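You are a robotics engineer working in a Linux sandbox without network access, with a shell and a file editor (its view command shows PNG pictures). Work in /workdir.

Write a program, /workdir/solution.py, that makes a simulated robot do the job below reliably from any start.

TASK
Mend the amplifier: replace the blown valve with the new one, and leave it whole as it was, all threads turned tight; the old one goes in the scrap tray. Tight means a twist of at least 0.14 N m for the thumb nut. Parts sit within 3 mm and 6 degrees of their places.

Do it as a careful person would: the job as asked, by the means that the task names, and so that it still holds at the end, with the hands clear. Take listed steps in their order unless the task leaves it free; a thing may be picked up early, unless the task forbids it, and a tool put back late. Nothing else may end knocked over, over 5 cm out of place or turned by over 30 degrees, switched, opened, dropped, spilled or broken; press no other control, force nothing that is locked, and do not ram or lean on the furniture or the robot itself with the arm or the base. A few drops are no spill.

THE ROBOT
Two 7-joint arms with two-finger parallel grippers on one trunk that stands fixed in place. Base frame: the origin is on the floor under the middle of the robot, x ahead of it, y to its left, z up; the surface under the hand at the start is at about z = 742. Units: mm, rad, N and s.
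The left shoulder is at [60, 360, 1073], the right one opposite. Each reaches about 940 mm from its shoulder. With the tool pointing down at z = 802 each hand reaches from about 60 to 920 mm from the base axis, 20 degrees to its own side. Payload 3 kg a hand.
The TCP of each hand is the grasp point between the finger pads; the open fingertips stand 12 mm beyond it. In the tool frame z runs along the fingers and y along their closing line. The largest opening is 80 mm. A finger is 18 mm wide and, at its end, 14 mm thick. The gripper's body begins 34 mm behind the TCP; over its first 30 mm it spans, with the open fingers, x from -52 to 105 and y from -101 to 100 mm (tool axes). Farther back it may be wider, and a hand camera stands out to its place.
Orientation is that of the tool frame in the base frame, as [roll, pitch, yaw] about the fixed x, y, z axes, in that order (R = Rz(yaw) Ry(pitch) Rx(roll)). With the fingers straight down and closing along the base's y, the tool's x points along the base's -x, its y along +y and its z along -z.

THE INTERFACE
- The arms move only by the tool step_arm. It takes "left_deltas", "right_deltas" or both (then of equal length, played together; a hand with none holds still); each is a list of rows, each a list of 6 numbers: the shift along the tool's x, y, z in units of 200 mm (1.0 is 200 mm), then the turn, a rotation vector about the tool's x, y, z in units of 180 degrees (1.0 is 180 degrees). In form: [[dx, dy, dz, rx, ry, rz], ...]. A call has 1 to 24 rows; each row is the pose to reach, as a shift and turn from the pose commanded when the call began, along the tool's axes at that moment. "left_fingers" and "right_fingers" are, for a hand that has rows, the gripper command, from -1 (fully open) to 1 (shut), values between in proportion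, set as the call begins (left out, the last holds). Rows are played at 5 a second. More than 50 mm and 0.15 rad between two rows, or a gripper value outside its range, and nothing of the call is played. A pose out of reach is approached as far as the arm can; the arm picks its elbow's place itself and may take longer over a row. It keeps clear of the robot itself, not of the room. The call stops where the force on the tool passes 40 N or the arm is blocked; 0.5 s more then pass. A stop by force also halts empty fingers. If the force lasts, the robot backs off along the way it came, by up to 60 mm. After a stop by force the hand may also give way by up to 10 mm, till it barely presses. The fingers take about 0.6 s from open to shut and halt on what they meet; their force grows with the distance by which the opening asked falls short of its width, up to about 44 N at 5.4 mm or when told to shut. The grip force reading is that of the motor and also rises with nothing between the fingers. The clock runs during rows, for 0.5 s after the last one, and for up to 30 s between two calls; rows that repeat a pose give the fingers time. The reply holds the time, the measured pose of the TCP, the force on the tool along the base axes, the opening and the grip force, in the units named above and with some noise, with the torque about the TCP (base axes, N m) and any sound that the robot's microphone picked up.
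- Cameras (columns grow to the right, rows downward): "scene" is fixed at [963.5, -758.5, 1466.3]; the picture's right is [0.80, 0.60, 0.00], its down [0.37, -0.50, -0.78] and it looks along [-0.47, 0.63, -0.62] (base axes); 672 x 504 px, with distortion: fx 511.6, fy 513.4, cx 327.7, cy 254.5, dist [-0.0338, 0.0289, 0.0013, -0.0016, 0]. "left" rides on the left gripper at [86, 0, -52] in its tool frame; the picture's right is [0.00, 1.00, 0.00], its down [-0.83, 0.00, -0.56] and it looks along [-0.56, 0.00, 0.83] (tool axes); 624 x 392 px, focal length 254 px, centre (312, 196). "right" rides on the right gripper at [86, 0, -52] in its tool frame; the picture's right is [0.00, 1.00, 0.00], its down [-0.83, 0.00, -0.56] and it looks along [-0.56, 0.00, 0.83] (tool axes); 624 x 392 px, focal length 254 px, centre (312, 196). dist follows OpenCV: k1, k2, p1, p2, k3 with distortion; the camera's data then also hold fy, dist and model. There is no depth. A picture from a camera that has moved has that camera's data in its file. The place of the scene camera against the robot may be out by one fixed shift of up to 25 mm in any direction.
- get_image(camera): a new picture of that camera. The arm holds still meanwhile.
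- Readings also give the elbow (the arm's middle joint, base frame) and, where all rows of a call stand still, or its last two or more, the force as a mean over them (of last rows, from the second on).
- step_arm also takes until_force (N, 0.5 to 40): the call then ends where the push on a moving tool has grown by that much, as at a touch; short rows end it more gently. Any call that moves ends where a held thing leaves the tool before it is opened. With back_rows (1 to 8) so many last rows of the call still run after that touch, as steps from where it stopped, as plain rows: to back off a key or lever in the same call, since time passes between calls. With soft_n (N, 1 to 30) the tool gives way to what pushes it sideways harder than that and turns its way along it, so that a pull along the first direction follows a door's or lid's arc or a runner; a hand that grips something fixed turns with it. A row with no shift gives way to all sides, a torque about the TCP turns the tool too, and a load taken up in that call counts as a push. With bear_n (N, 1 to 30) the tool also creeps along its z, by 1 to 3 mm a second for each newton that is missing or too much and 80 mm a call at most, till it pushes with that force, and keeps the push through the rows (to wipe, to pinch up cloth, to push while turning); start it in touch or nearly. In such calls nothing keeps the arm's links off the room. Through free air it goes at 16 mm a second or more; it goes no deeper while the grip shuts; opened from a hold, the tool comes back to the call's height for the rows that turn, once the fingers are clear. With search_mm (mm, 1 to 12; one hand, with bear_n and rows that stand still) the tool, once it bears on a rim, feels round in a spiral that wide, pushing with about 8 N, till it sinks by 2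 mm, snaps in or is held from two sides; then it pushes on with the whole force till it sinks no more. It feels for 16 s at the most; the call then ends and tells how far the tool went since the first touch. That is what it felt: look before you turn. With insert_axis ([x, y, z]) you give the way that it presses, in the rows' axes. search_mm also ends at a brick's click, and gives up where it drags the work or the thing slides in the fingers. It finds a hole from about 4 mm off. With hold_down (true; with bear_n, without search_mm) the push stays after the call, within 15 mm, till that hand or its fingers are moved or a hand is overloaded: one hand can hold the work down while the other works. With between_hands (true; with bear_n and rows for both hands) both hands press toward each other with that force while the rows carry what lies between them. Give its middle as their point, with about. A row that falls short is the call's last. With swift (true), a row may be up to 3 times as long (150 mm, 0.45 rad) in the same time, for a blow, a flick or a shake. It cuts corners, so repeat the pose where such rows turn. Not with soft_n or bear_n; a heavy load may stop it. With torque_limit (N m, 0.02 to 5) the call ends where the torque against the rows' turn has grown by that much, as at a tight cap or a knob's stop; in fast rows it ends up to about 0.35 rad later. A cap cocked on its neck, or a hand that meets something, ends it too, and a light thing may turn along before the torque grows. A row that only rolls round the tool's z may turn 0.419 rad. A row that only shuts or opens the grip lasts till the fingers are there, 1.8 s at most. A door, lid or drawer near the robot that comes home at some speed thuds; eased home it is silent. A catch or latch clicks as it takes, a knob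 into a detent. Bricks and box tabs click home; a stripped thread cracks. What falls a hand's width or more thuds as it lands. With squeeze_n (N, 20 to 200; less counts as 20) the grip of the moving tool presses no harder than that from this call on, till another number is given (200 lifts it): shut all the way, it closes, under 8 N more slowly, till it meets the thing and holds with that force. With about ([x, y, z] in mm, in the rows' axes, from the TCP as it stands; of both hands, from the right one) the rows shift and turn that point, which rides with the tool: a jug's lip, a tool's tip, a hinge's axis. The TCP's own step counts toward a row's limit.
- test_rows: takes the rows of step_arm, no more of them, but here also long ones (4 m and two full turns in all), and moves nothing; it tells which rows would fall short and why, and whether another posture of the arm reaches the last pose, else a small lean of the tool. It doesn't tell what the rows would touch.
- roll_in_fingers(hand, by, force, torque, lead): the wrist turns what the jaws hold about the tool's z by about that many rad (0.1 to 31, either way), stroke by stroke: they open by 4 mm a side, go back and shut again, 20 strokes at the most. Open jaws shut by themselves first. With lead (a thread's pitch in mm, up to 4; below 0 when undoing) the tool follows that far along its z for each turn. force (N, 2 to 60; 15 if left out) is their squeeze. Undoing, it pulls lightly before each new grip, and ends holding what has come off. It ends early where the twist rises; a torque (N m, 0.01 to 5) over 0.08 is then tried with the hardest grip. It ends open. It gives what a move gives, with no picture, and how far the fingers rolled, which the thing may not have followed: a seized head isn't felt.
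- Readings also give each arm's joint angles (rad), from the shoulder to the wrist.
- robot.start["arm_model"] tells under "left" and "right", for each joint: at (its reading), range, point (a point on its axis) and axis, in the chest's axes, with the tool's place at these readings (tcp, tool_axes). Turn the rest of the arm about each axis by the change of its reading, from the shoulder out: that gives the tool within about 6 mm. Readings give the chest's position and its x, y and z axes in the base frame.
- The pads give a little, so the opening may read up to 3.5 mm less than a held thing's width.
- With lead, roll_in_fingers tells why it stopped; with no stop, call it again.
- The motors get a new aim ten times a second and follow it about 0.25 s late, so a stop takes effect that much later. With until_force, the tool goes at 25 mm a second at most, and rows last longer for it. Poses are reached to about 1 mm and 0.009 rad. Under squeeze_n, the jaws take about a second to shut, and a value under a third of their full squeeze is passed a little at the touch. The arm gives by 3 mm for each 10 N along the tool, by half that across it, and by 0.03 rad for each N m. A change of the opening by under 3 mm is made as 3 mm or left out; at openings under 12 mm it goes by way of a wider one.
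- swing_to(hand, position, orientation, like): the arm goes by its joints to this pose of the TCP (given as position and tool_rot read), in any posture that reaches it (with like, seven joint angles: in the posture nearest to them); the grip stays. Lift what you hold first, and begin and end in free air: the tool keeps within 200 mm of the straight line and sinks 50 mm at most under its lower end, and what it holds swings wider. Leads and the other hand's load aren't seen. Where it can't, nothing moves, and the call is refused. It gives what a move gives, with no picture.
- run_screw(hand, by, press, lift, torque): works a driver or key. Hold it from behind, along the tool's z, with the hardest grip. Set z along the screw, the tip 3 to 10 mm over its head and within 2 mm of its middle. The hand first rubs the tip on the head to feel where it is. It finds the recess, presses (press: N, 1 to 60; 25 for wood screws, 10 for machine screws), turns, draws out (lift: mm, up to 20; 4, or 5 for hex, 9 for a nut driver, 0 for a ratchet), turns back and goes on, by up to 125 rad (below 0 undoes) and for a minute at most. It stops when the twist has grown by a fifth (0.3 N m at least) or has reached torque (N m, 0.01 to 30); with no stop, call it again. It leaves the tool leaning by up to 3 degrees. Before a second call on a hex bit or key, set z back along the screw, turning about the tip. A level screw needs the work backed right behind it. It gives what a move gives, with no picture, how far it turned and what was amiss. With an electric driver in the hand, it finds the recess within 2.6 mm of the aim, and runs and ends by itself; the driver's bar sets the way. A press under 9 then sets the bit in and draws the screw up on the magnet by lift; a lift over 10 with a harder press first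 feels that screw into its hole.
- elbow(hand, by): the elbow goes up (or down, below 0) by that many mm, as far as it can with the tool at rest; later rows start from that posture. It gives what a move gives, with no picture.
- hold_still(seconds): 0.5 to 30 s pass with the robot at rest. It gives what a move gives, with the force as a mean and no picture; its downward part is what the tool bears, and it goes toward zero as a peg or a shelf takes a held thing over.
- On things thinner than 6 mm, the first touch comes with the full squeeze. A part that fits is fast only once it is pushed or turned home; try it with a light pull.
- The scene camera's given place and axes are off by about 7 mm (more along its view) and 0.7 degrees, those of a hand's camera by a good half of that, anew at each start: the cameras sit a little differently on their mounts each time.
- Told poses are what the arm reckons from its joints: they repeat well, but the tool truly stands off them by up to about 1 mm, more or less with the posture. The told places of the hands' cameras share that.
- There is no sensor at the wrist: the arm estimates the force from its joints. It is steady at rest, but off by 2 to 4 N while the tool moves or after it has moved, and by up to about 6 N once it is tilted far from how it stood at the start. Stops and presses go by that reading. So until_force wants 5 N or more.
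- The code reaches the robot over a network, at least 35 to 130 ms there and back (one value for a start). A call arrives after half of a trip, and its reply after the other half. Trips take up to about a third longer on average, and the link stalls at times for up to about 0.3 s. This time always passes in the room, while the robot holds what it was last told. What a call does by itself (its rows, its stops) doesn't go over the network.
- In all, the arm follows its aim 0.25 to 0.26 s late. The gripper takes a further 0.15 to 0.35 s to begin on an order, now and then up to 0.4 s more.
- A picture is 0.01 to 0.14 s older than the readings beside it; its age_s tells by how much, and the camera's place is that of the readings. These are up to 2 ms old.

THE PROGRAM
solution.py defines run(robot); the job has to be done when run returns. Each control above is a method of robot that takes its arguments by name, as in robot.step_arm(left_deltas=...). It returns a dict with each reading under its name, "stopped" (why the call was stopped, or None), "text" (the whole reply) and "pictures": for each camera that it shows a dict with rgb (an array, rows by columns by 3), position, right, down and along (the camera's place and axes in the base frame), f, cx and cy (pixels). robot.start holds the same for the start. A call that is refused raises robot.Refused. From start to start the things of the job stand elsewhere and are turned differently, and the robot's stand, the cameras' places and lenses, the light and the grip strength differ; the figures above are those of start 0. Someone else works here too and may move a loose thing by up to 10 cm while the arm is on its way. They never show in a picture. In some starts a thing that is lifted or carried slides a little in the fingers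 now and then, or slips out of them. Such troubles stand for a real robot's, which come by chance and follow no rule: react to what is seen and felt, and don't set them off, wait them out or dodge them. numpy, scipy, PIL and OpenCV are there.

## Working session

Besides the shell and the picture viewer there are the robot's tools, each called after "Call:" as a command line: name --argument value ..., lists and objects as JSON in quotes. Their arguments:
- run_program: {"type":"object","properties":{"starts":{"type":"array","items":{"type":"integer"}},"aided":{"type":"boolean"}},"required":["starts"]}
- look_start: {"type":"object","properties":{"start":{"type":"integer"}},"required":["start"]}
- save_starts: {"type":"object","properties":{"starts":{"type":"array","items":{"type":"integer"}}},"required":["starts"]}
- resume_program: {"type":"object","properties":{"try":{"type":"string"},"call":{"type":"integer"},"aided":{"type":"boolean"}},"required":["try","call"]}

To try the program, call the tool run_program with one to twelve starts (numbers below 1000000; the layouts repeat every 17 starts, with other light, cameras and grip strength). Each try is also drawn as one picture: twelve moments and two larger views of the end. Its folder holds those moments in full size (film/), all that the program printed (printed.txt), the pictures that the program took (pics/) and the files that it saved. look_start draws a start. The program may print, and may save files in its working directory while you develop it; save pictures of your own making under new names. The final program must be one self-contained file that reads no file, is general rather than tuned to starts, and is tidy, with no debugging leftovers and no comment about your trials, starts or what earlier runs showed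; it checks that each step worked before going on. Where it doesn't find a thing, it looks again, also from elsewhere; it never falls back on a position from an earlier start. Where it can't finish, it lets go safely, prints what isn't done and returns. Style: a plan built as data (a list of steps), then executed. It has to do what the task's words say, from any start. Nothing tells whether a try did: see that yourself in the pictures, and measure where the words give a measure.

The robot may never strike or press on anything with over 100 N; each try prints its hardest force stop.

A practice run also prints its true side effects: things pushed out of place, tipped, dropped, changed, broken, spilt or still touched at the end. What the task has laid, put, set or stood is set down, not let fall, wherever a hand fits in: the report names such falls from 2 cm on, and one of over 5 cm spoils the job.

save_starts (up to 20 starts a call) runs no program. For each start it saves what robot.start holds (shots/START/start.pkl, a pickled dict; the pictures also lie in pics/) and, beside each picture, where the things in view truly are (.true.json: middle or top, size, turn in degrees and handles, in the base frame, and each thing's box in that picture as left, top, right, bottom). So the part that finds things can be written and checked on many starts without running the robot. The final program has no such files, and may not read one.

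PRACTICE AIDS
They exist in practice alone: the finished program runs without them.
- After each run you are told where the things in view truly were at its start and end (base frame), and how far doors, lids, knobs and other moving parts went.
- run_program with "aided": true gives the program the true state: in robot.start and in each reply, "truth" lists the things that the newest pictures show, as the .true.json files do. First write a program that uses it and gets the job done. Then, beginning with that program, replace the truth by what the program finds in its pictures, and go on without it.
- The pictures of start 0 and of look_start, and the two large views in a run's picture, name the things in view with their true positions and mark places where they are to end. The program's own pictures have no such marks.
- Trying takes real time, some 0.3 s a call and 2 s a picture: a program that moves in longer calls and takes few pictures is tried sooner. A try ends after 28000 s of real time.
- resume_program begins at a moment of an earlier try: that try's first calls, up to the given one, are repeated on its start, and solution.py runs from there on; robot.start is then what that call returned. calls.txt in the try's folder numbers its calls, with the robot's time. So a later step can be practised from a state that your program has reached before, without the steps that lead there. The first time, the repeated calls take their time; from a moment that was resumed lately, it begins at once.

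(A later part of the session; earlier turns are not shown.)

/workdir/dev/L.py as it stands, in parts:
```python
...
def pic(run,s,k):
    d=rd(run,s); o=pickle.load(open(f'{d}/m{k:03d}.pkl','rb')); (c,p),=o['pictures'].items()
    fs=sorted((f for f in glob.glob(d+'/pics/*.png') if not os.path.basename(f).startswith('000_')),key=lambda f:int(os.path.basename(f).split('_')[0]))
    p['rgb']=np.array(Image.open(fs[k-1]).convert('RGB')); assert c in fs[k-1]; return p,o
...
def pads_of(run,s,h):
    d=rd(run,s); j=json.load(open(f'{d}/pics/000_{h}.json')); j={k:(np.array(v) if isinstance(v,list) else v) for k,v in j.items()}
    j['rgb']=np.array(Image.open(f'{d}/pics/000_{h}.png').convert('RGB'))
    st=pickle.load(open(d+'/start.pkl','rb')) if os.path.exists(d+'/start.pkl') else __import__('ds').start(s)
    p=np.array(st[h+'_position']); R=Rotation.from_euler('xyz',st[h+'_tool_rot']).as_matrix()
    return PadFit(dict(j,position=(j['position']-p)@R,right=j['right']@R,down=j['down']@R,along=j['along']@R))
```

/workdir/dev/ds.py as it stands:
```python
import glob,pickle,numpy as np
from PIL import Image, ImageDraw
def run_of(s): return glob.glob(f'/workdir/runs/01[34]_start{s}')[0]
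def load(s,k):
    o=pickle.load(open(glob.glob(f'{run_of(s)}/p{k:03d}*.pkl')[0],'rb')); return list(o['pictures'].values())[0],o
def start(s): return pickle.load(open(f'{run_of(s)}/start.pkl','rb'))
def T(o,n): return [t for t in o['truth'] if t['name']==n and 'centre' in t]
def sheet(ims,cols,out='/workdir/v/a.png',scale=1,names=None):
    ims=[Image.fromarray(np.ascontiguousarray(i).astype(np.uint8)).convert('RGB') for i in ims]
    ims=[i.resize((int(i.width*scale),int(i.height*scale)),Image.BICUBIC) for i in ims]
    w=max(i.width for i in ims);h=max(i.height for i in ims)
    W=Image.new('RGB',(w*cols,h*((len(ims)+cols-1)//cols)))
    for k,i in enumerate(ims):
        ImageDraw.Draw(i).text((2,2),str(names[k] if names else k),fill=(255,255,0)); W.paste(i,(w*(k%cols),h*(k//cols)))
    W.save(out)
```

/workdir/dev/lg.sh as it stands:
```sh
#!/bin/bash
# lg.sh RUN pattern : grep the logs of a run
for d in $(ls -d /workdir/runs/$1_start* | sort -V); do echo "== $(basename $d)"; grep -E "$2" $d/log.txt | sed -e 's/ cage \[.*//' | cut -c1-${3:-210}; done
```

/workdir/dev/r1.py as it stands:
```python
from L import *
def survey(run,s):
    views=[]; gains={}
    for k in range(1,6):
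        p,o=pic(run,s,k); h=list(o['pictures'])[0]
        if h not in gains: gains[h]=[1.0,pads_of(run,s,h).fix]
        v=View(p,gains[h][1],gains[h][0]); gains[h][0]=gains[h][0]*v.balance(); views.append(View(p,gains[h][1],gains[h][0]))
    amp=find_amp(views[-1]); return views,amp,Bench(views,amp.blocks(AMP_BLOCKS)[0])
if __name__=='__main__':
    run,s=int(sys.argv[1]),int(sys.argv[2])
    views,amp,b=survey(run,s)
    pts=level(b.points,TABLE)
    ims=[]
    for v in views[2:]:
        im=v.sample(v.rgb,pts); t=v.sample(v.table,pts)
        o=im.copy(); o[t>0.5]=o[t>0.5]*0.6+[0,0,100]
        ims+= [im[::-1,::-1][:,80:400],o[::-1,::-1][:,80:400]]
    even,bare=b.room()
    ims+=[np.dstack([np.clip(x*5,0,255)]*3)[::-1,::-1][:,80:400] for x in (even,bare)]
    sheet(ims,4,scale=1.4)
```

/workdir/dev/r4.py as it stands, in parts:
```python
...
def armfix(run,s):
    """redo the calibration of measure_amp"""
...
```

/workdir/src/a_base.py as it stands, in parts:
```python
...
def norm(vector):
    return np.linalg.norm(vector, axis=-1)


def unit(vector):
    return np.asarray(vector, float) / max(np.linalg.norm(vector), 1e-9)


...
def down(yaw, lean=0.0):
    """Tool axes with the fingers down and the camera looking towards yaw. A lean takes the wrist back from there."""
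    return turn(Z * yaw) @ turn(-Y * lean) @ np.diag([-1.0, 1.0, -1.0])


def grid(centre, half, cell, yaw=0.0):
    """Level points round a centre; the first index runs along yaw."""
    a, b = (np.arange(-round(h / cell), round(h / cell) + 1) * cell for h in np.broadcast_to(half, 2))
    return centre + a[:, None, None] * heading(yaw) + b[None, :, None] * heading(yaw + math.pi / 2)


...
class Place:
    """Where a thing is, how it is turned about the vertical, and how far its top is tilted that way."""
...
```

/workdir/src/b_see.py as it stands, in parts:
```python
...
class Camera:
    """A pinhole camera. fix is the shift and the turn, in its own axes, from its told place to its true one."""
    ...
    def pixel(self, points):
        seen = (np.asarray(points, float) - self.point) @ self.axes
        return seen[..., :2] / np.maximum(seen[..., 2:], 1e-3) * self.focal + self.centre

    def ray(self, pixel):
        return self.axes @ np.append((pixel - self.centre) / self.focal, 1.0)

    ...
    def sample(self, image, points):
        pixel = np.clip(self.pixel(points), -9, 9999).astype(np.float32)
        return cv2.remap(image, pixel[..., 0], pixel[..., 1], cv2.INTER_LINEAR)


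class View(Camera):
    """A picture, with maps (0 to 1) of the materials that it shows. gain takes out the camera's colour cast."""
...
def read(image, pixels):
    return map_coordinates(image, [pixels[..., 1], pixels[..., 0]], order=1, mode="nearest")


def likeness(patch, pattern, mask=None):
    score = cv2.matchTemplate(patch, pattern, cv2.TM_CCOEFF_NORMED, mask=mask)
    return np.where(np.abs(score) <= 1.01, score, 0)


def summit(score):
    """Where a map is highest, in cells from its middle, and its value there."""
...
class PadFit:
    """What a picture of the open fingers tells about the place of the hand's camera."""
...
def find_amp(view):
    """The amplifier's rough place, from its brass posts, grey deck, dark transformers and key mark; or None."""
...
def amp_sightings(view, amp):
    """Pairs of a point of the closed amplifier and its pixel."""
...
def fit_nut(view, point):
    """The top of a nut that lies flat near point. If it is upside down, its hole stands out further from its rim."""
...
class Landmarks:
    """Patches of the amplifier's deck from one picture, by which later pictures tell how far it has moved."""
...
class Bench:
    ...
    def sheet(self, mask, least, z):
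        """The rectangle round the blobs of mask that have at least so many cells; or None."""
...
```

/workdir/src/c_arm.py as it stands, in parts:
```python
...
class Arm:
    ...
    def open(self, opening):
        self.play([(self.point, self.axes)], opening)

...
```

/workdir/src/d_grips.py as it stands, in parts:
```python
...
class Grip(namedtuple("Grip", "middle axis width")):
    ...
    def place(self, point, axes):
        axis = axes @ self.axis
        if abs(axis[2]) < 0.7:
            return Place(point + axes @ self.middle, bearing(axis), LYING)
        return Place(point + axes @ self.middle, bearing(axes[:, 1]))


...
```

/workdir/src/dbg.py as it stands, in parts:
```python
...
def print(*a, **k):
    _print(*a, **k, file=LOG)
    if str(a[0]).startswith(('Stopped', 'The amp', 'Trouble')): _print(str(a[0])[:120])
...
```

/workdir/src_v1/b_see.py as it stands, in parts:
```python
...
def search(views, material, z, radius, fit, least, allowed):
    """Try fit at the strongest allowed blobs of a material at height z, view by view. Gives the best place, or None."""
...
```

View /workdir/v/a.png

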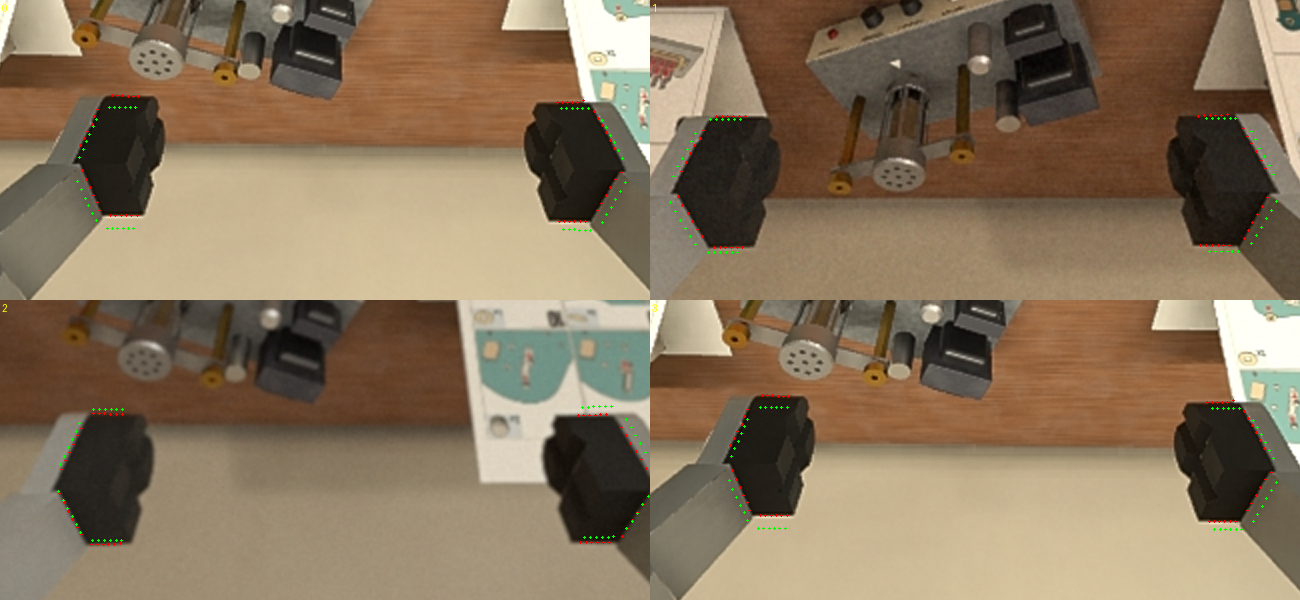

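```bash
cd /workdir/dev; cat > r12.py <<'E'
from r4 import *
import pickle as pk
nuts=pk.load(open('nuts.pkl','rb'))
out=[]
for d in sorted(glob.glob('/workdir/runs/026_start*')):
    run,s=26,int(d.split('start')[1])
    h,fix,g,amp,b=armfix(run,s); pads=pads_of(run,s,h)
    amp0=find_amp(View(pic(run,s,6)[0],pads.fix,g))
    si=[(dict(pic(run,s,k)[0],rgb=None),amp_sightings(View(pic(run,s,k)[0],pads.fix,g),amp0)) for k in (7,8,9)]
    obs=[]
    for r_,s_,k,p,up,vs in nuts:
        if s_==s and not up and list(pic(run,s,k)[1]['pictures'])[0]==h:
            o=[]
            for v in vs:
                V=View(*v); top,m=fit_nut(V,p+Z*6.5)
                if m>0.9: o.append((dict(v[0],rgb=None),V.pixel(top.point)))
            if len(o)==3: obs.append((p[2]+6.5,o))
    pads.mount=dict(pads.mount,rgb=None)
    out.append((s,pads.__dict__,amp0.point,amp0.yaw,si,obs))
pk.dump(out,open('cal.pkl','wb'))
E
python r12.py; cat > r13.py <<'E'
from L import *
import pickle as pk
D=pk.load(open('cal.pkl','rb'))
def cam(data,x,ex):
    c=Camera(data,x[:6]); c.focal=c.focal*(1+ex[0]); return c
def solve(item,sig,padw=1.0):
    s,pd,p0,y0,si,obs=item; pads=PadFit.__new__(PadFit); pads.__dict__=pd
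    def misfit(x):
        ex=x[9:]*sig; place=Place([x[6],x[7],ex[1]],x[8])
        off=[cam(d,x,ex).pixel(place([p for p,_ in pairs]))-[q for _,q in pairs] for d,pairs in si]
        po=((cam(pads.mount,x,ex).pixel(pads.points+ex[2:5])-pads.pixels)*pads.across).sum(1)*pads.clear
        return np.r_[np.concatenate(off).ravel()/0.4,po/1.2*padw,x[:6]/[4,4,4,.006,.006,.006],x[9:]]
    f=least_squares(misfit,np.r_[pads.fix,p0[:2],y0,np.zeros(5)],loss='soft_l1',x_scale='jac'); n=2*sum(len(p) for _,p in si)
    x=f.x; ex=x[9:]*sig; dev=[]
    for z,o in obs:
        pts=[]
        for d,px in o:
            c=cam(d,x,ex); r=c.ray(px); pts.append(c.point+r*(z+ex[1]-c.point[2])/r[2])
        pts=np.array(pts); dev.append(norm(pts-pts.mean(0)).mean())
    return 0.4*np.sqrt(np.mean(f.fun[:n]**2)),1.2*np.sqrt(np.mean(f.fun[n:n+48]**2))/max(padw,1e-6),np.mean(dev) if dev else np.nan,x,ex
if __name__=='__main__':
  for name,sig,w in (('now',[0,0,0,0,0],1),('f',[.02,0,0,0,0],1),('z',[0,1.5,0,0,0],1),('f+z',[.02,1.5,0,0,0],1),('padshift',[0,0,1.5,1,1.5],1),('nopads',[0]*5,0)):
    print('==',name)
    R=[solve(it,np.array(sig),w) for it in D]
    print(' amp ',np.array([r[0] for r in R])); print(' pads',np.array([r[1] for r in R])); print(' nuts',np.array([r[2] for r in R]),np.nanmean([r[2] for r in R]))
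    print(' rx  ',np.array([r[3][3]*57 for r in R]))
    for j in range(5):
        if sig[j]: print(' ex',j,np.array([r[4][j]*(100 if j==0 else 1) for r in R]))
E
python r13.py
```

```text
== now
 amp  [0.27 0.57 0.27 0.22 0.31 0.24 0.26 0.4  0.23 0.86 0.34 0.35]
 pads [0.77 0.58 0.51 0.56 0.7  0.54 0.69 0.88 0.55 1.03 0.55 1.18]
 nuts [0.32 1.54 0.31 0.73 0.56 0.34 0.3  0.32 0.74 2.96 0.4  0.19] 0.7259662001177731
 rx   [ 0.21  0.69  0.11  0.66  0.09  0.07 -0.1  -0.94  0.54  1.72 -0.13 -0.22]
== f
 amp  [0.27 0.23 0.23 0.19 0.28 0.24 0.27 0.39 0.2  0.55 0.33 0.35]
 pads [0.76 0.29 0.41 0.41 0.69 0.54 0.64 0.87 0.49 0.9  0.54 1.18]
 nuts [0.25 0.41 0.25 0.48 0.47 0.33 0.22 0.17 0.47 1.27 0.34 0.19] 0.4044133988539012
 rx   [ 0.17  0.15  0.05  0.55  0.04  0.06 -0.14 -0.85  0.43  0.88 -0.1  -0.23]
 ex 0 [ 0.4   3.42  1.03  1.23  0.9   0.03  0.49 -0.6   0.97  5.04 -0.35  0.05]
== z
 amp  [0.25 0.28 0.25 0.15 0.31 0.24 0.26 0.33 0.13 0.23 0.31 0.34]
 pads [0.75 0.59 0.49 0.4  0.7  0.54 0.7  0.7  0.33 0.5  0.45 1.22]
 nuts [0.22 0.5  0.26 0.44 0.57 0.29 0.31 0.31 0.34 1.   0.29 0.14] 0.3897900188778305
 rx   [ 0.09 -0.08  0.01  0.4   0.09  0.02 -0.1  -0.52  0.25  0.2   0.05 -0.15]
 ex 1 [ 0.29  1.15  0.26  0.56 -0.02  0.11 -0.01 -0.77  0.59  2.23 -0.43 -0.17]
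== f+z
 amp  [0.24 0.21 0.23 0.15 0.25 0.24 0.26 0.27 0.11 0.21 0.3  0.35]
 pads [0.74 0.33 0.39 0.39 0.55 0.53 0.6  0.49 0.29 0.5  0.36 1.11]
 nuts [0.24 0.38 0.25 0.43 0.49 0.32 0.24 0.2  0.39 1.04 0.32 0.12] 0.36762030102892956
 rx   [ 0.07  0.04  0.09  0.4   0.24  0.01 -0.04 -0.37  0.23  0.16  0.13 -0.08]
 ex 0 [-0.55  2.52  1.35  0.09  2.4  -0.48  1.21  2.5  -0.75 -0.97  1.25  1.28]
 ex 1 [ 0.45  0.4  -0.15  0.54 -0.75  0.25 -0.34 -1.57  0.81  2.5  -0.82 -0.55]
== padshift
 amp  [0.12 0.09 0.16 0.11 0.09 0.18 0.15 0.16 0.08 0.19 0.25 0.1 ]
 pads [0.29 0.24 0.32 0.23 0.43 0.3  0.25 0.26 0.21 0.28 0.13 0.23]
 nuts [0.19 0.35 0.23 0.42 0.42 0.32 0.28 0.19 0.34 1.02 0.24 0.07] 0.3400504336187565
 rx   [ 0.01  0.19  0.2   0.43  0.39 -0.02  0.06 -0.22  0.18  0.17  0.21 -0.03]
 ex 2 [ 0.36 -1.6  -1.13 -0.21 -1.8   0.25 -0.84 -1.74  0.42  0.23 -0.87 -0.66]
 ex 3 [-0.99  0.05 -0.16 -0.51  0.36  0.63  0.89 -0.38  0.31 -0.56 -0.5  -1.54]
 ex 4 [ 0.18  1.83  0.79  0.65  0.86  0.02  0.36 -0.05  0.42  2.11 -0.04  0.1 ]
== nopads
 amp  [0.12 0.09 0.16 0.11 0.09 0.18 0.15 0.15 0.08 0.19 0.25 0.1 ]
 pads [0. 0. 0. 0. 0. 0. 0. 0. 0. 0. 0. 0.]
 nuts [0.18 0.33 0.22 0.44 0.36 0.29 0.27 0.11 0.33 0.95 0.21 0.07] 0.31421774073246317
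 rx   [-0.01  0.18  0.21  0.43  0.42 -0.03  0.06 -0.22  0.18  0.15  0.22 -0.04]
```

```bash
cd /workdir/dev; python - <<'E'
from L import *
for d in sorted(glob.glob('/workdir/runs/026_start*')):
    s=int(d.split('start')[1]); p,o=pic(26,s,7)
    st=pickle.load(open(d+'/start.pkl','rb'))
    j=json.load(open(f'{d}/pics/000_left.json'))
    print(s,{k:(v if np.size(v)<3 else '') for k,v in p.items() if k not in('rgb','right','down','along','position')},p['rgb'].shape,st['left_grip_width'],st['right_grip_width'],j.get('age_s'))
E
```

```text
0 {'f': 253.5, 'cx': 312.0, 'cy': 196.0, 'age_s': 0.021} (392, 624, 3) 79.9 79.9 0.021
10 {'f': 253.5, 'cx': 312.0, 'cy': 196.0, 'age_s': 0.033} (392, 624, 3) 80.0 80.0 0.053
11 {'f': 253.5, 'cx': 312.0, 'cy': 196.0, 'age_s': 0.043} (392, 624, 3) 80.1 80.1 0.04
12 {'f': 253.5, 'cx': 312.0, 'cy': 196.0, 'age_s': 0.044} (392, 624, 3) 79.9 79.9 0.03
14 {'f': 253.5, 'cx': 312.0, 'cy': 196.0, 'age_s': 0.022} (392, 624, 3) 80.0 80.0 0.03
15 {'f': 253.5, 'cx': 312.0, 'cy': 196.0, 'age_s': 0.045} (392, 624, 3) 79.9 79.9 0.031
16 {'f': 253.5, 'cx': 312.0, 'cy': 196.0, 'age_s': 0.105} (392, 624, 3) 80.1 80.1 0.123
3 {'f': 253.5, 'cx': 312.0, 'cy': 196.0, 'age_s': 0.045} (392, 624, 3) 80.1 80.1 0.05
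4 {'f': 253.5, 'cx': 312.0, 'cy': 196.0, 'age_s': 0.02} (392, 624, 3) 80.1 80.1 0.047
5 {'f': 253.5, 'cx': 312.0, 'cy': 196.0, 'age_s': 0.028} (392, 624, 3) 79.9 79.9 0.034
7 {'f': 253.5, 'cx': 312.0, 'cy': 196.0, 'age_s': 0.068} (392, 624, 3) 80.1 80.1 0.095
8 {'f': 253.5, 'cx': 312.0, 'cy': 196.0, 'age_s': 0.046} (392, 624, 3) 80.0 80.0 0.032
```

```bash
cd /workdir/dev; cat > r14.py <<'E'
from r13 import *
A=[];B=[]
for it in D:
    s=it[0]; r=solve(it,np.array([0,0,1.5,1,1.5])); dl=r[4][2:]; x=r[3]
    r0=solve(it,np.zeros(5))
    L=open(rd(26,s)+'/log.txt').read().split('\n'); out=[]
    for l in L:
        m=re.search(r'p(\d+)\] fit_held_cage',l)
        if not m: continue
        p,o=pic(26,s,int(m.group(1)))
        ts=[t for t in o.get('truth',[]) if t['name']=='valve cage' and 'centre' in t]
        if not ts: continue
        right,dn,al=(np.array(p[k]) for k in('right','down','along'))
        ty=right; tx=unit(-0.83*dn-0.56*al); tz=np.cross(tx,ty); R=np.array([tx,ty,tz]).T
        tcp=np.array(p['position'])-R@[86,0,-52]
        e=(np.array(ts[0]['centre'])-tcp)@R; out.append(e)
    t=[t for t in pic(26,s,7)[1]['truth'] if t['name']=='thumb nut' and 'centre' in t]
    mid=np.mean([q['centre'] for q in t],0)
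    print(s,'delta',dl,'| held-tcp (tool)',*out,'| amp-truth: free',x[6:8]-mid[:2],'now',r0[3][6:8]-mid[:2])
E
python r14.py
```

```text
0 delta [ 0.36 -0.99  0.18] | held-tcp (tool) [-0.18  1.68 37.61] [-1.05  1.81 37.52] [-0.49  1.17 37.59] | amp-truth: free [-1.16 -1.01] now [-1.27 -0.68]
10 delta [-1.6   0.05  1.83] | held-tcp (tool) [ 1.42 -0.45 37.6 ] [ 1.04 -0.27 39.03] [ 1.3  -0.4  38.65] | amp-truth: free [ 1.31 -1.06] now [ 1.37 -1.07]
11 delta [-1.13 -0.16  0.79] | held-tcp (tool) | amp-truth: free [ 0.33 -0.93] now [ 0.33 -0.85]
12 delta [-0.21 -0.51  0.65] | held-tcp (tool) [-0.14  0.11 36.96] [ 0.09 -0.22 35.86] [-0.42 -0.42 36.19] | amp-truth: free [-0.32 -0.01] now [-0.28  0.17]
14 delta [-1.8   0.36  0.86] | held-tcp (tool) [ 0.01  0.72 36.62] [-0.05  0.56 36.87] [ 0.1   0.18 36.96] | amp-truth: free [0.33 0.62] now [0.23 0.52]
15 delta [0.25 0.63 0.02] | held-tcp (tool) [-1.41  1.21 38.12] [-1.9   1.15 37.75] [-1.99  0.53 38.28] | amp-truth: free [-0.98  0.52] now [-0.95  0.29]
16 delta [-0.84  0.89  0.36] | held-tcp (tool) [-1.6  -0.63 38.22] [-0.28 -0.4  38.31] [-1.4  -0.94 37.94] | amp-truth: free [-0.    0.54] now [0.19 0.32]
3 delta [-1.74 -0.38 -0.05] | held-tcp (tool) [-0.01 -0.36 37.66] [ 0.98 -0.62 40.39] [ 0.67 -0.36 40.3 ] | amp-truth: free [ 0.39 -0.61] now [ 0.33 -0.43]
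4 delta [0.42 0.31 0.42] | held-tcp (tool) [-0.46  0.88 37.96] [-1.48  0.68 38.46] [-1.67  0.61 37.99] | amp-truth: free [-1.48  0.38] now [-1.36  0.27]
5 delta [ 0.23 -0.56  2.11] | held-tcp (tool) [ 1.75  0.62 38.07] [ 0.27  0.26 38.24] [ 0.14 -0.14 38.44] | amp-truth: free [-0.78 -1.37] now [-0.54 -1.21]
7 delta [-0.87 -0.5  -0.04] | held-tcp (tool) [ 0.67  0.35 37.27] [-0.16  0.27 37.49] [ 0.59 -0.05 37.77] | amp-truth: free [-0.09 -0.18] now [-0.09  0.03]
8 delta [-0.66 -1.54  0.1 ] | held-tcp (tool) [ 1.45  1.01 37.7 ] [ 0.4   1.52 38.11] [ 0.05  0.59 38.2 ] | amp-truth: free [-0.38 -1.88] now [-0.68 -1.42]
```

```bash
cd /workdir/dev; cat > r14.py <<'E'
from r13 import *
rows=[]
for it in D:
    s=it[0]; r=solve(it,np.array([0,0,1.5,1,1.5])); dl=r[4][2:]; x=r[3]
    L=open(rd(26,s)+'/log.txt').read().split('\n'); out=[]
    for l in L:
        m=re.search(r'p(\d+)\] fit_held_cage',l)
        if not m: continue
        p,o=pic(26,s,int(m.group(1)))
        ts=[t for t in o.get('truth',[]) if t['name']=='valve cage' and 'centre' in t]
        if not ts: continue
        right,dn,al=(np.array(p[k]) for k in('right','down','along'))
        ty=right; tx=unit(-0.83*dn-0.56*al); tz=np.cross(tx,ty); R=np.array([tx,ty,tz]).T
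        tcp=np.array(p['position'])-R@[86,0,-52]
        out.append(np.array(ts[0]['centre'])-tcp-R[:,2]*37)
    if not out: continue
    c=np.mean(out,0)[:2]
    t=[t for t in pic(26,s,7)[1]['truth'] if t['name'] in('thumb nut','valve cage','blown valve') and 'centre' in t]
    mid=np.mean([q['centre'] for q in t],0)[:2]
    R0=down(x[8]+math.pi/2)
    e=x[6:8]-(mid-c)
    rows.append((e,(R0@dl)[:2],(R@dl)[:2],x[6:8]-mid))
    print(s,'c',c,'err free',e,'R0 d',(R0@dl)[:2],'Rc d',(R@dl)[:2])
e,a,b,e0=(np.array([r[i] for r in rows]).ravel() for i in range(4))
print('rms',e.std(),'minus R0d',(e-a).std(),'minus Rc d',(e-b).std(),np.linalg.lstsq(np.c_[a,b],e,rcond=None)[0])
print('vs truth',e0.std(),np.linalg.lstsq(np.c_[a,b],e0,rcond=None)[0])
E
python r14.py
```

```text
0 c [1.63 0.29] err free [ 0.47 -0.73] R0 d [ 0.2  -1.03] Rc d [-1.03 -0.19]
10 c [-0.84  1.  ] err free [ 0.47 -0.07] R0 d [1.46 0.67] Rc d [ 0.67 -1.46]
12 c [0.17 0.16] err free [-0.15  0.15] R0 d [ 0.24 -0.5 ] Rc d [0.5  0.24]
14 c [-0.49  0.01] err free [0.09 0.63] R0 d [1.82 0.22] Rc d [-0.24  1.82]
15 c [ 1.07 -1.71] err free [ 0.08 -1.19] R0 d [-0.29  0.62] Rc d [0.62 0.29]
16 c [ 0.34 -1.23] err free [ 0.08 -0.44] R0 d [-0.06  1.23] Rc d [1.23 0.05]
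3 c [-0.17  0.67] err free [0.47 0.07] R0 d [ 1.41 -1.09] Rc d [-1.09 -1.41]
4 c [ 0.92 -1.06] err free [-0.56 -0.69] R0 d [-0.47  0.23] Rc d [0.24 0.47]
5 c [0.5  0.56] err free [-0.28 -0.55] R0 d [-0.42 -0.44] Rc d [-0.44  0.43]
7 c [-0.29 -0.29] err free [-0.38 -0.23] R0 d [ 0.68 -0.73] Rc d [0.74 0.68]
8 c [0.65 1.02] err free [ 0.52 -0.86] R0 d [ 1.29 -1.06] Rc d [-1.07 -1.28]
rms 0.48736546350078624 minus R0d 0.8110358392113095 minus Rc d 1.0111137494758309 [ 0.17 -0.01]
vs truth 0.8229472590587324 [0.57 0.37]
```

```bash
cd /workdir/dev; cat > r15.py <<'E'
from r4 import *
run,s=26,5
h,fix,g,amp,b=armfix(run,s)
lm=Landmarks(View(pic(run,s,10)[0],fix,g),amp)
ims=[]
for k in (11,12,13,14,15,19,20,21):
    view=View(pic(run,s,k)[0],fix,g); out=[]
    for spot,patch in zip(lm.SPOTS,lm.patches):
        area=view.sample(view.light,grid(amp(spot),22,.5,amp.yaw)); sh,sc=summit(likeness(area,patch)); out.append(f'{sh[0]/2:5.1f},{sh[1]/2:5.1f} {sc:.2f}')
    print(k,' | '.join(out))
for k in (10,12):
    p=pic(run,s,k)[0]; view=View(p,fix,g); im=cv2.resize(p['rgb'],None,fx=2,fy=2)
    for spot in lm.SPOTS:
        q=view.pixel(amp(spot+13*np.array([X+Y,X-Y,-X-Y,Y-X])))*2
        cv2.polylines(im,[q.astype(np.int32)],True,(255,0,0),1)
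    ims.append(im[:500])
sheet(ims,1,scale=1)
E
python r15.py
```

```text
11  -0.0, -0.0 1.00 |  -0.0, -0.1 1.00 |   0.0, -0.0 1.00 |   0.0, -0.0 1.00 |   0.0, -0.0 1.00 |  -0.0, -0.0 1.00 |   0.0, -0.0 1.00
12   0.1, -3.0 0.97 |  -0.3, -3.9 0.99 |  -0.4, -2.9 0.99 |  -0.4, -2.3 0.99 |  -0.5, -1.6 0.97 |  -0.6, -1.2 0.99 |  -0.5, -0.2 0.99
13   0.1, -2.7 0.96 |  -0.4, -4.0 0.99 |  -0.6, -3.2 0.98 |  -0.6, -2.4 0.97 |  -0.6, -2.1 0.95 |   0.1,  0.0 0.98 |   0.2,  0.5 0.99
14   0.2, -2.7 0.97 |  -0.4, -4.0 0.99 |  -0.6, -3.2 0.98 |  -0.6, -2.4 0.98 |  -0.6, -2.1 0.96 |   0.1,  0.1 0.98 |   0.2,  0.5 0.99
15   0.2, -2.7 0.96 |  -0.4, -4.0 0.99 |  -0.6, -3.2 0.98 |  -0.6, -2.4 0.97 |  -0.6, -2.1 0.95 |   0.2,  0.1 0.98 |   0.2,  0.5 0.99
19   0.0, -2.8 0.97 |  -0.5, -4.1 0.99 |  -0.7, -3.1 0.98 |  -0.7, -2.5 0.99 |  -0.6, -2.2 0.93 |   0.0, -0.1 0.99 |   0.0,  0.4 0.98
20  -0.0, -2.8 0.97 |  -0.6, -4.0 0.99 |  -0.8, -3.1 0.98 |  -0.8, -2.4 0.97 |  -0.7, -2.1 0.90 |   0.0, -0.1 0.98 |   0.6,  0.2 0.98
21  -0.0, -4.1 0.94 |  -0.4, -5.0 0.99 |  -0.6, -4.0 0.99 |  -0.6, -3.4 0.98 |  -0.7, -2.8 0.96 |  -0.5, -1.7 0.99 |  -0.4, -1.1 0.99
```

```bash
cd /workdir; for s in 8 12; do awk '/^7 lay/{p=1} /^8 fit/{p=0} p' runs/026_start$s/log.txt | cut -c1-200 | tail -9; done; python - <<'E'
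from PIL import Image
a=[Image.open(f'runs/026_start{s}/film.png').crop((0,600,1280,1000)) for s in (8,12)]
o=Image.new('RGB',(1280,800)); o.paste(a[0],(0,0)); o.paste(a[1],(0,400)); o.save('v/b.png')
E
cd dev; python L.py 3 0.68 26:8:20 26:8:21 26:8:22 26:12:20 26:12:21 26:12:22
```

```text
      [287] heard: pop
    [307 p15] take: r [ 500.7  -18.8 1031.6] d[ 0.7  0.2 -0.4] F[0.4, 0.5, 1.5] w30.8/26.4
    [324 p18] fit_loose: scrap tray (<[ 575.1 -144.4  754. ] 84.0>, 0.88) floor 742.0 truth [([575.0, -144.0, 759.0], -95.0, 6)]
    [324 p18] examine: scrap tray guess <[ 581.1 -140.3  754. ] 84.0> -> <[ 575.1 -144.4  754. ] 84.0>
    [324 p18] find_tray: share [0.0, 0.0, 0.0] old [([581.0, -134.0, 879.0], -31.0, 90)]
    [326 p18] lower: -3.3 r [ 573.7 -163.4  767.7] d[ 0.5 -0.1  0. ] F[-1.9, -1.0, 0.2] w30.8/26.6
    [343 p21] fit_loose: scrap tray (<[ 575.4 -144.5  754. ] 86.0>, 0.86) floor 742.0 truth [([575.0, -144.0, 759.0], -95.0, 6)]
    [343 p21] examine: scrap tray guess <[ 575.1 -144.4  754. ] 84.0> -> <[ 575.4 -144.5  754. ] 86.0>
    [343 p21] find_tray: share [0.06, 0.08, 0.1] old [([600.0, -146.0, 763.0], -6.0, 92)]
    [280 p15] take: l [ 500.7   27.3 1029.7] d[1.  0.5 0.4] F[-0.4, 1.1, 0.2] w31.0/29.1
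    [299 p15] take: r [ 500.4  -18.8 1031.7] d[ 0.4  0.2 -0.3] F[-1.2, -0.5, -2.0] w27.8/28.6
    [316 p18] fit_loose: scrap tray (<[ 574.7 -538.3  754. ] 16.0>, 0.87) floor 742.0 truth [([572.0, -536.0, 761.0], 14.0, 6)]
    [316 p18] examine: scrap tray guess <[ 583.8 -539.6  754. ] 18.0> -> <[ 574.7 -538.3  754. ] 16.0>
    [316 p18] find_tray: share [0.0, 0.0, 0.0] old [([587.0, -536.0, 877.0], -44.0, 90)]
    [320 p18] lower: 1.1 r [ 557.5 -543.4  772.1] d[1.  0.2 0. ] F[0.5, -0.1, -0.4] w27.6/27.4
    [337 p21] fit_loose: scrap tray (<[ 572.5 -536.   754. ] 14.0>, 0.89) floor 742.0 truth [([572.0, -536.0, 761.0], 14.0, 6)]
    [337 p21] examine: scrap tray guess <[ 574.7 -538.3  754. ] 16.0> -> <[ 572.5 -536.   754. ] 14.0>
    [337 p21] find_tray: share [0.02, 0.09, 0.11] old [([583.0, -558.0, 767.0], 106.0, 86)]
```

View /workdir/v/b.png

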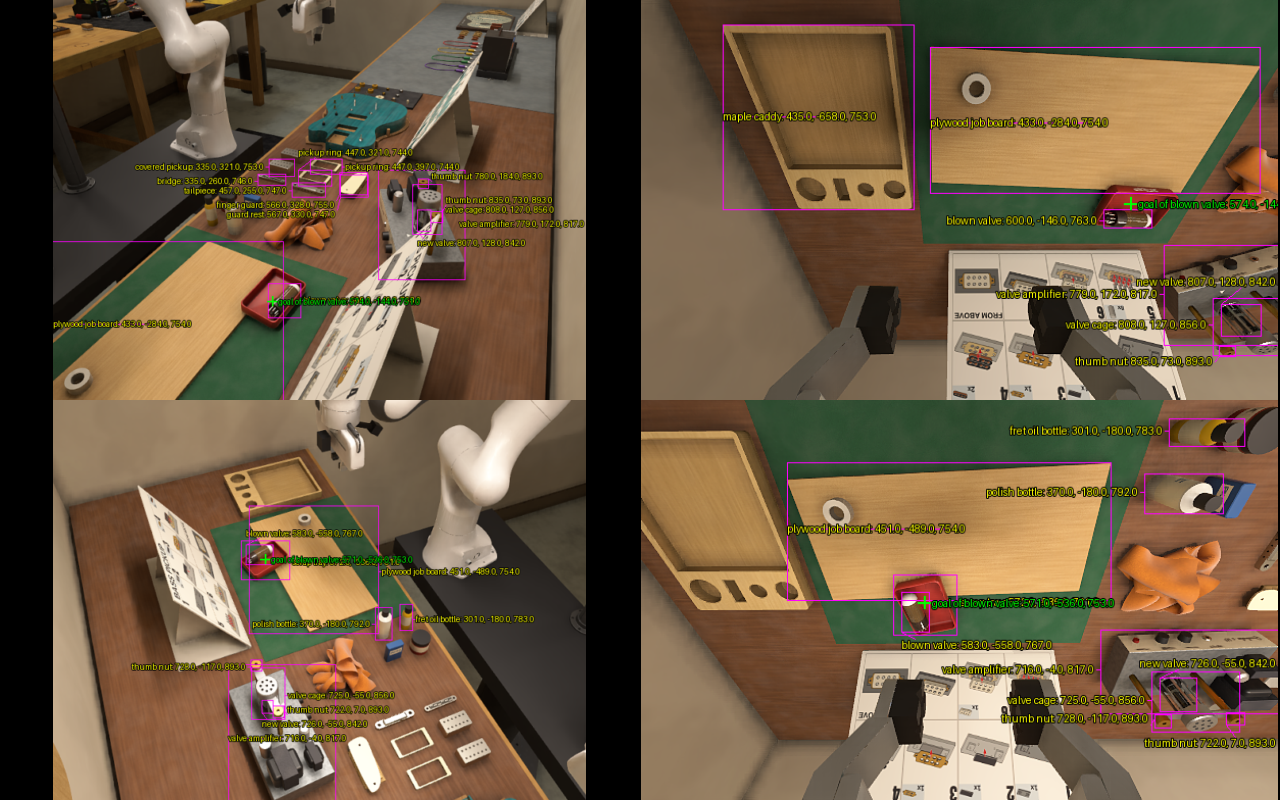

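View /workdir/v/a.png

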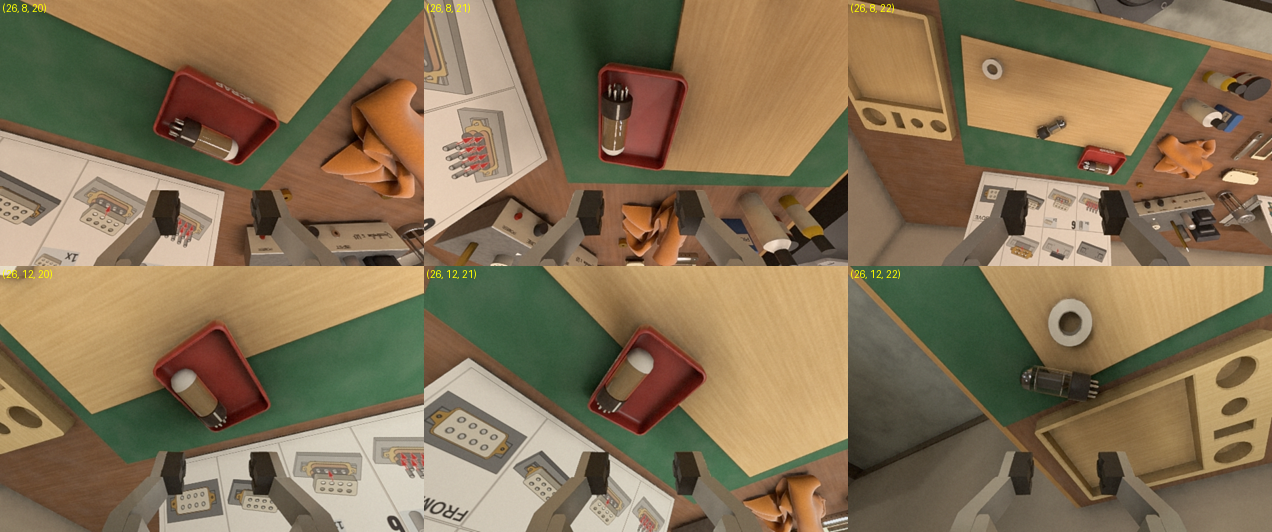

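```bash
cd /workdir; dev/lg.sh 026 'sweep' 100 | sed -e 's/\[[0-9]* p[0-9]*\] sweep: //' -e 's/top \[[^]]*\]//' -e 's/|.*//' | tr -s ' ' | awk '/==/{printf "\n%s:", $2; next} {printf " %s@%s/%s", $1,$3,$NF}'; echo; grep -h "lower:" runs/026_*/log.txt | awk '$5=="l"||$5=="r"{ if ($0 ~ /9[01][0-9]\.[0-9]\] d/) print $4}' | tr '\n' ' '; cat dev/ed.py
```

```text
026_start0: True@46/44.0 True@1/44.3 True@3/44.2 True@30/44.1 True@1/43.8 True@1/44.2
026_start3:
026_start4: True@26/38.0 True@2/38.0 True@10/38.0 False@120/37.6 True@12/38.0 True@-0/38.2 True@1/38.0
026_start5: True@120/43.0 True@1/43.5 True@1/42.6 True@112/43.4 True@0/42.9 True@1/43.9
026_start7: True@21/36.7 True@1/37.2 True@0/36.6 True@104/36.9 True@9/37.0 True@9/36.7
026_start8: True@129/39.4 True@3/38.6 True@6/39.3 True@80/38.7 True@1/39.0 True@19/39.2
026_start10: True@82/43.4 True@2/43.2 True@2/43.1 True@127/42.8 True@0/42.9 True@1/42.7
026_start11: True@126/42.0 True@1/42.3 True@2/41.8 True@58/42.0 True@0/42.1 True@1/42.4
026_start12: True@135/44.3 True@1/44.2 True@5/44.3 True@75/44.5 True@3/44.0 True@3/43.9
026_start14: True@79/37.1 True@2/36.7 True@3/37.1 True@52/36.9 True@2/37.2 True@1/37.4
026_start15: True@124/43.9 True@1/44.1 True@2/43.7 True@119/43.9 True@1/44.1 True@2/44.2
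026_start16: True@31/35.8 True@1/36.2 True@1/35.8 True@66/35.9 True@-1/36.1 True@3/36.0
0.0 -0.3 0.3 0.4 1.4 3.1 0.2 -0.1 -0.6 -0.4 1.1 0.1 0.0 -0.6 -6.0 0.2 0.1 -0.5 -1.0 1.4 -1.6 -0.8 0.9 0.2 def sub(p,pairs,new=None):
    if new is not None: pairs=[(pairs,new)]
    s=open(p).read()
    for a,b in pairs:
        assert s.count(a)==1,(a,s.count(a))
        s=s.replace(a,b)
    open(p,'w').write(s)
def between(p,a,b,new):
    s=open(p).read(); i=s.index(a); j=s.index(b,i+1) if b else len(s)
    open(p,'w').write(s[:i]+new+s[j:])
```

```bash
cd /workdir; for d in runs/021_*; do echo == $d; cut -c1-220 $d/log.txt | tail -42; done; ls dev/*.py src/
```

```text
== runs/021_start19
    [12 p4] fit_tray: (<[ 580.5 -538.9  762. ] 172.0>, 0.82) truth [([576.0, -537.0, 760.0], -9.0, 6)]
    [12 p4] fit_valve: (<[ 422.3 -392.5  763. ] 248.0>, 0.86) truth [([419.0, -395.0, 765.0], -30.0, 92)] old [([730.0, -13.0, 842.0], -125.0, 0)]
    [12 p4] fit_valve: (<[ 422.8 -392.6  763. ] 246.0>, 0.87) truth [([419.0, -395.0, 765.0], -30.0, 92)] old [([730.0, -13.0, 842.0], -125.0, 0)]
    [12 p4] fit_valve: (<[ 406.7 -645.   763. ] 312.0>, 0.49) truth [([419.0, -395.0, 765.0], -30.0, 92)] old [([730.0, -13.0, 842.0], -125.0, 0)]
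    [12 p4] fit_valve: (<[ 678.4 -513.4  763. ] 272.0>, 0.41) truth [([419.0, -395.0, 765.0], -30.0, 92)] old [([730.0, -13.0, 842.0], -125.0, 0)]
    [12 p4] fit_valve: (<[ 678.5 -519.2  763. ] 92.0>, 0.41) truth [([419.0, -395.0, 765.0], -30.0, 92)] old [([730.0, -13.0, 842.0], -125.0, 0)]
    [13 p4] survey: arm left amp <[729.6 -11.8   0. ] -124.0> tray <[ 580.5 -538.9  762. ] 172.0> valve <[ 422.8 -392.6  763. ] 246.0> pads 0.60 0.60
    [27 p8] fit_amp: <[731.4 -12.7   0. ] -124.8> rms 0.32 n [10, 12, 12] truth [([730.0, -13.0, 856.0], -125.0, 0)]
    [32 p9] follow: <[731.4 -12.5   0. ] -124.8> truth [([754.0, 33.0, 817.0], -125.0, 0)] cage [([730.0, -13.0, 856.0], -125.0, 0)] nuts [([765.0, 38.0, 893.0], -125.0, 0), ([695.0, -64.0, 893.0], -125.0, 0)] new [([419
    [36 p10] follow: <[731.4 -12.7   0. ] -124.8> truth [([754.0, 33.0, 817.0], -125.0, 0)] cage [([730.0, -13.0, 856.0], -125.0, 0)] nuts [([765.0, 38.0, 893.0], -125.0, 0), ([695.0, -64.0, 893.0], -125.0, 0)] new [([41
    [51 p11] release: 0.02 [695.7 -63.7 900.2] ff 0.0
      [55] STOP the twist at the wrist rose to the torque asked for
    [61 p13] release: -0.15 [695.4 -63.9 900. ] ff 0.1
    [66 p14] release: 0.39 [695.2 -63.9 900. ] ff 0.0
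    [71 p15] release: 0.18 [695.  -63.9 900. ] ff 0.0
    [76 p16] release: 0.30 [695.  -63.9 900. ] ff 0.1
    [82 p17] release: 0.40 [695.  -63.8 900. ] ff 0.1
    [87 p18] release: 0.30 [695.  -63.6 900. ] ff 0.2
    [93 p19] release: -0.27 [695.  -63.6 900.2] ff 0.0
    [100 p20] release: 0.20 [695.  -63.7 900. ] ff 0.1
    [105 p21] release: 0.17 [694.9 -63.8 900. ] ff 0.0
    [110 p22] release: 0.24 [695.  -63.8 900. ] ff 0.0
    [115 p23] release: 0.31 [694.9 -63.8 900. ] ff 0.1
    [121 p24] release: 0.40 [694.9 -63.7 900. ] ff 0.1
    [126 p25] release: 0.32 [695.  -63.6 900. ] ff 0.2
    [132 p26] release: -0.28 [695.  -63.6 900.2] ff 0.1
    [139 p27] release: -0.06 [694.9 -63.6 900. ] ff 0.1
    [144 p28] release: 0.07 [694.8 -63.6 900. ] ff 0.1
    [149 p29] release: 0.01 [694.9 -63.7 900. ] ff 0.1
    [154 p30] release: 0.00 [694.9 -63.6 900. ] ff 0.0
    [160 p31] release: 0.45 [694.8 -63.6 900. ] ff 0.0
    [165 p32] release: 0.32 [694.8 -63.5 900. ] ff 0.1
== runs/021_start8
    [12 p4] fit_tray: (<[ 576.3 -144.2  762. ] 84.0>, 0.74) truth [([575.0, -144.0, 759.0], -95.0, 6)]
    [12 p4] fit_valve: (<[ 490.2 -309.3  763. ] 132.0>, 0.81) truth [([489.0, -305.0, 765.0], -145.0, 92)] old [([809.0, 130.0, 842.0], -63.0, 0)]
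    [12 p4] fit_valve: (<[ 490.2 -309.3  763. ] 132.0>, 0.81) truth [([489.0, -305.0, 765.0], -145.0, 92)] old [([809.0, 130.0, 842.0], -63.0, 0)]
    [12 p4] fit_valve: (<[360.9 -15.8 763. ] 250.0>, 0.68) truth [([489.0, -305.0, 765.0], -145.0, 92)] old [([809.0, 130.0, 842.0], -63.0, 0)]
    [12 p4] fit_valve: (<[ 672.2 -325.4  763. ] 270.0>, 0.45) truth [([489.0, -305.0, 765.0], -145.0, 92)] old [([809.0, 130.0, 842.0], -63.0, 0)]
    [12 p4] fit_valve: (<[ 672.2 -334.5  763. ] 90.0>, 0.44) truth [([489.0, -305.0, 765.0], -145.0, 92)] old [([809.0, 130.0, 842.0], -63.0, 0)]
    [13 p4] survey: arm left amp <[808.  128.6   0. ] -63.0> tray <[ 576.3 -144.2  762. ] 84.0> valve <[ 490.2 -309.3  763. ] 132.0> pads 0.60 0.60
    [27 p8] fit_amp: <[808.7 128.9   0. ] -63.3> rms 0.50 n [10, 12, 12] truth [([809.0, 130.0, 856.0], -63.0, 0)]
    [32 p9] follow: <[808.4 128.6   0. ] -63.3> truth [([779.0, 173.0, 817.0], -63.0, 0)] cage [([809.0, 130.0, 856.0], -63.0, 0)] nuts [([781.0, 185.0, 893.0], -63.0, 0), ([838.0, 75.0, 893.0], -63.0, 0)] new [([489.0, 
    [36 p10] follow: <[808.7 128.9   0. ] -63.3> truth [([779.0, 173.0, 817.0], -63.0, 0)] cage [([809.0, 130.0, 856.0], -63.0, 0)] nuts [([781.0, 185.0, 893.0], -63.0, 0), ([838.0, 75.0, 893.0], -63.0, 0)] new [([489.0,
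    [46 p11] release: -0.02 [780.7 184.6 900.2] ff 0.0
      [50] STOP the twist at the wrist rose to the torque asked for
    [56 p13] release: 0.14 [780.7 184.7 900. ] ff 0.0
    [61 p14] release: 0.05 [780.7 184.8 900. ] ff 0.0
    [66 p15] release: 0.01 [780.6 184.9 900. ] ff 0.0
    [71 p16] release: 0.15 [780.6 184.8 900. ] ff 0.1
    [77 p17] release: -0.12 [780.5 184.8 900. ] ff 0.1
    [82 p18] release: -0.15 [780.6 184.9 900. ] ff 0.0
    [88 p19] release: -0.03 [780.6 184.9 900.2] ff 0.0
    [95 p20] release: 0.16 [780.6 184.9 900. ] ff 0.1
    [100 p21] release: 0.14 [780.6 184.9 900. ] ff 0.0
    [105 p22] release: -0.19 [780.5 184.9 900. ] ff 0.1
    [110 p23] release: -0.03 [780.5 185.  900. ] ff 0.0
    [116 p24] release: -0.01 [780.5 184.9 900. ] ff 0.0
    [121 p25] release: 0.01 [780.6 184.9 900. ] ff 0.0
    [127 p26] release: -0.01 [780.5 184.9 900.2] ff 0.0
    [134 p27] release: 0.21 [780.6 185.  900. ] ff 0.0
    [139 p28] release: 0.26 [780.5 185.  900. ] ff 0.0
    [144 p29] release: 0.28 [780.5 184.9 900. ] ff 0.1
    [149 p30] release: 0.25 [780.5 184.9 900. ] ff 0.1
    [155 p31] release: 0.07 [780.5 184.9 900. ] ff 0.1
    [160 p32] release: -0.05 [780.5 184.9 900. ] ff 0.0
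dev/L.py
dev/b1.py
dev/b2.py
dev/b3.py
dev/b4.py
dev/c1.py
dev/c2.py
dev/ds.py
dev/e1.py
dev/e10.py
dev/e11.py
dev/e12.py
dev/e2.py
dev/e3.py
dev/e4.py
dev/e5.py
dev/e6.py
dev/e7.py
dev/e8.py
dev/e9.py
dev/ed.py
dev/feat.py
dev/geo.py
dev/ik.py
dev/lib0.py
dev/lib1.py
dev/m1.py
dev/m2.py
dev/mont.py
dev/pads.py
dev/r1.py
dev/r10.py
dev/r11.py
dev/r12.py
dev/r13.py
dev/r14.py
dev/r15.py
dev/r2.py
dev/r3.py
dev/r4.py
dev/r5.py
dev/r6.py
dev/r7.py
dev/r8.py
dev/r9.py
dev/show.py
dev/t1.py
dev/t2.py
dev/t3.py
dev/t4.py
dev/t5.py
dev/t6.py
dev/t7.py
dev/x1.py
dev/x2.py
dev/x3.py

src/:
a_base.py
b_see.py
c_arm.py
d_grips.py
dbg.py
dbg_watch.py
e_work.py
f_job.py
```

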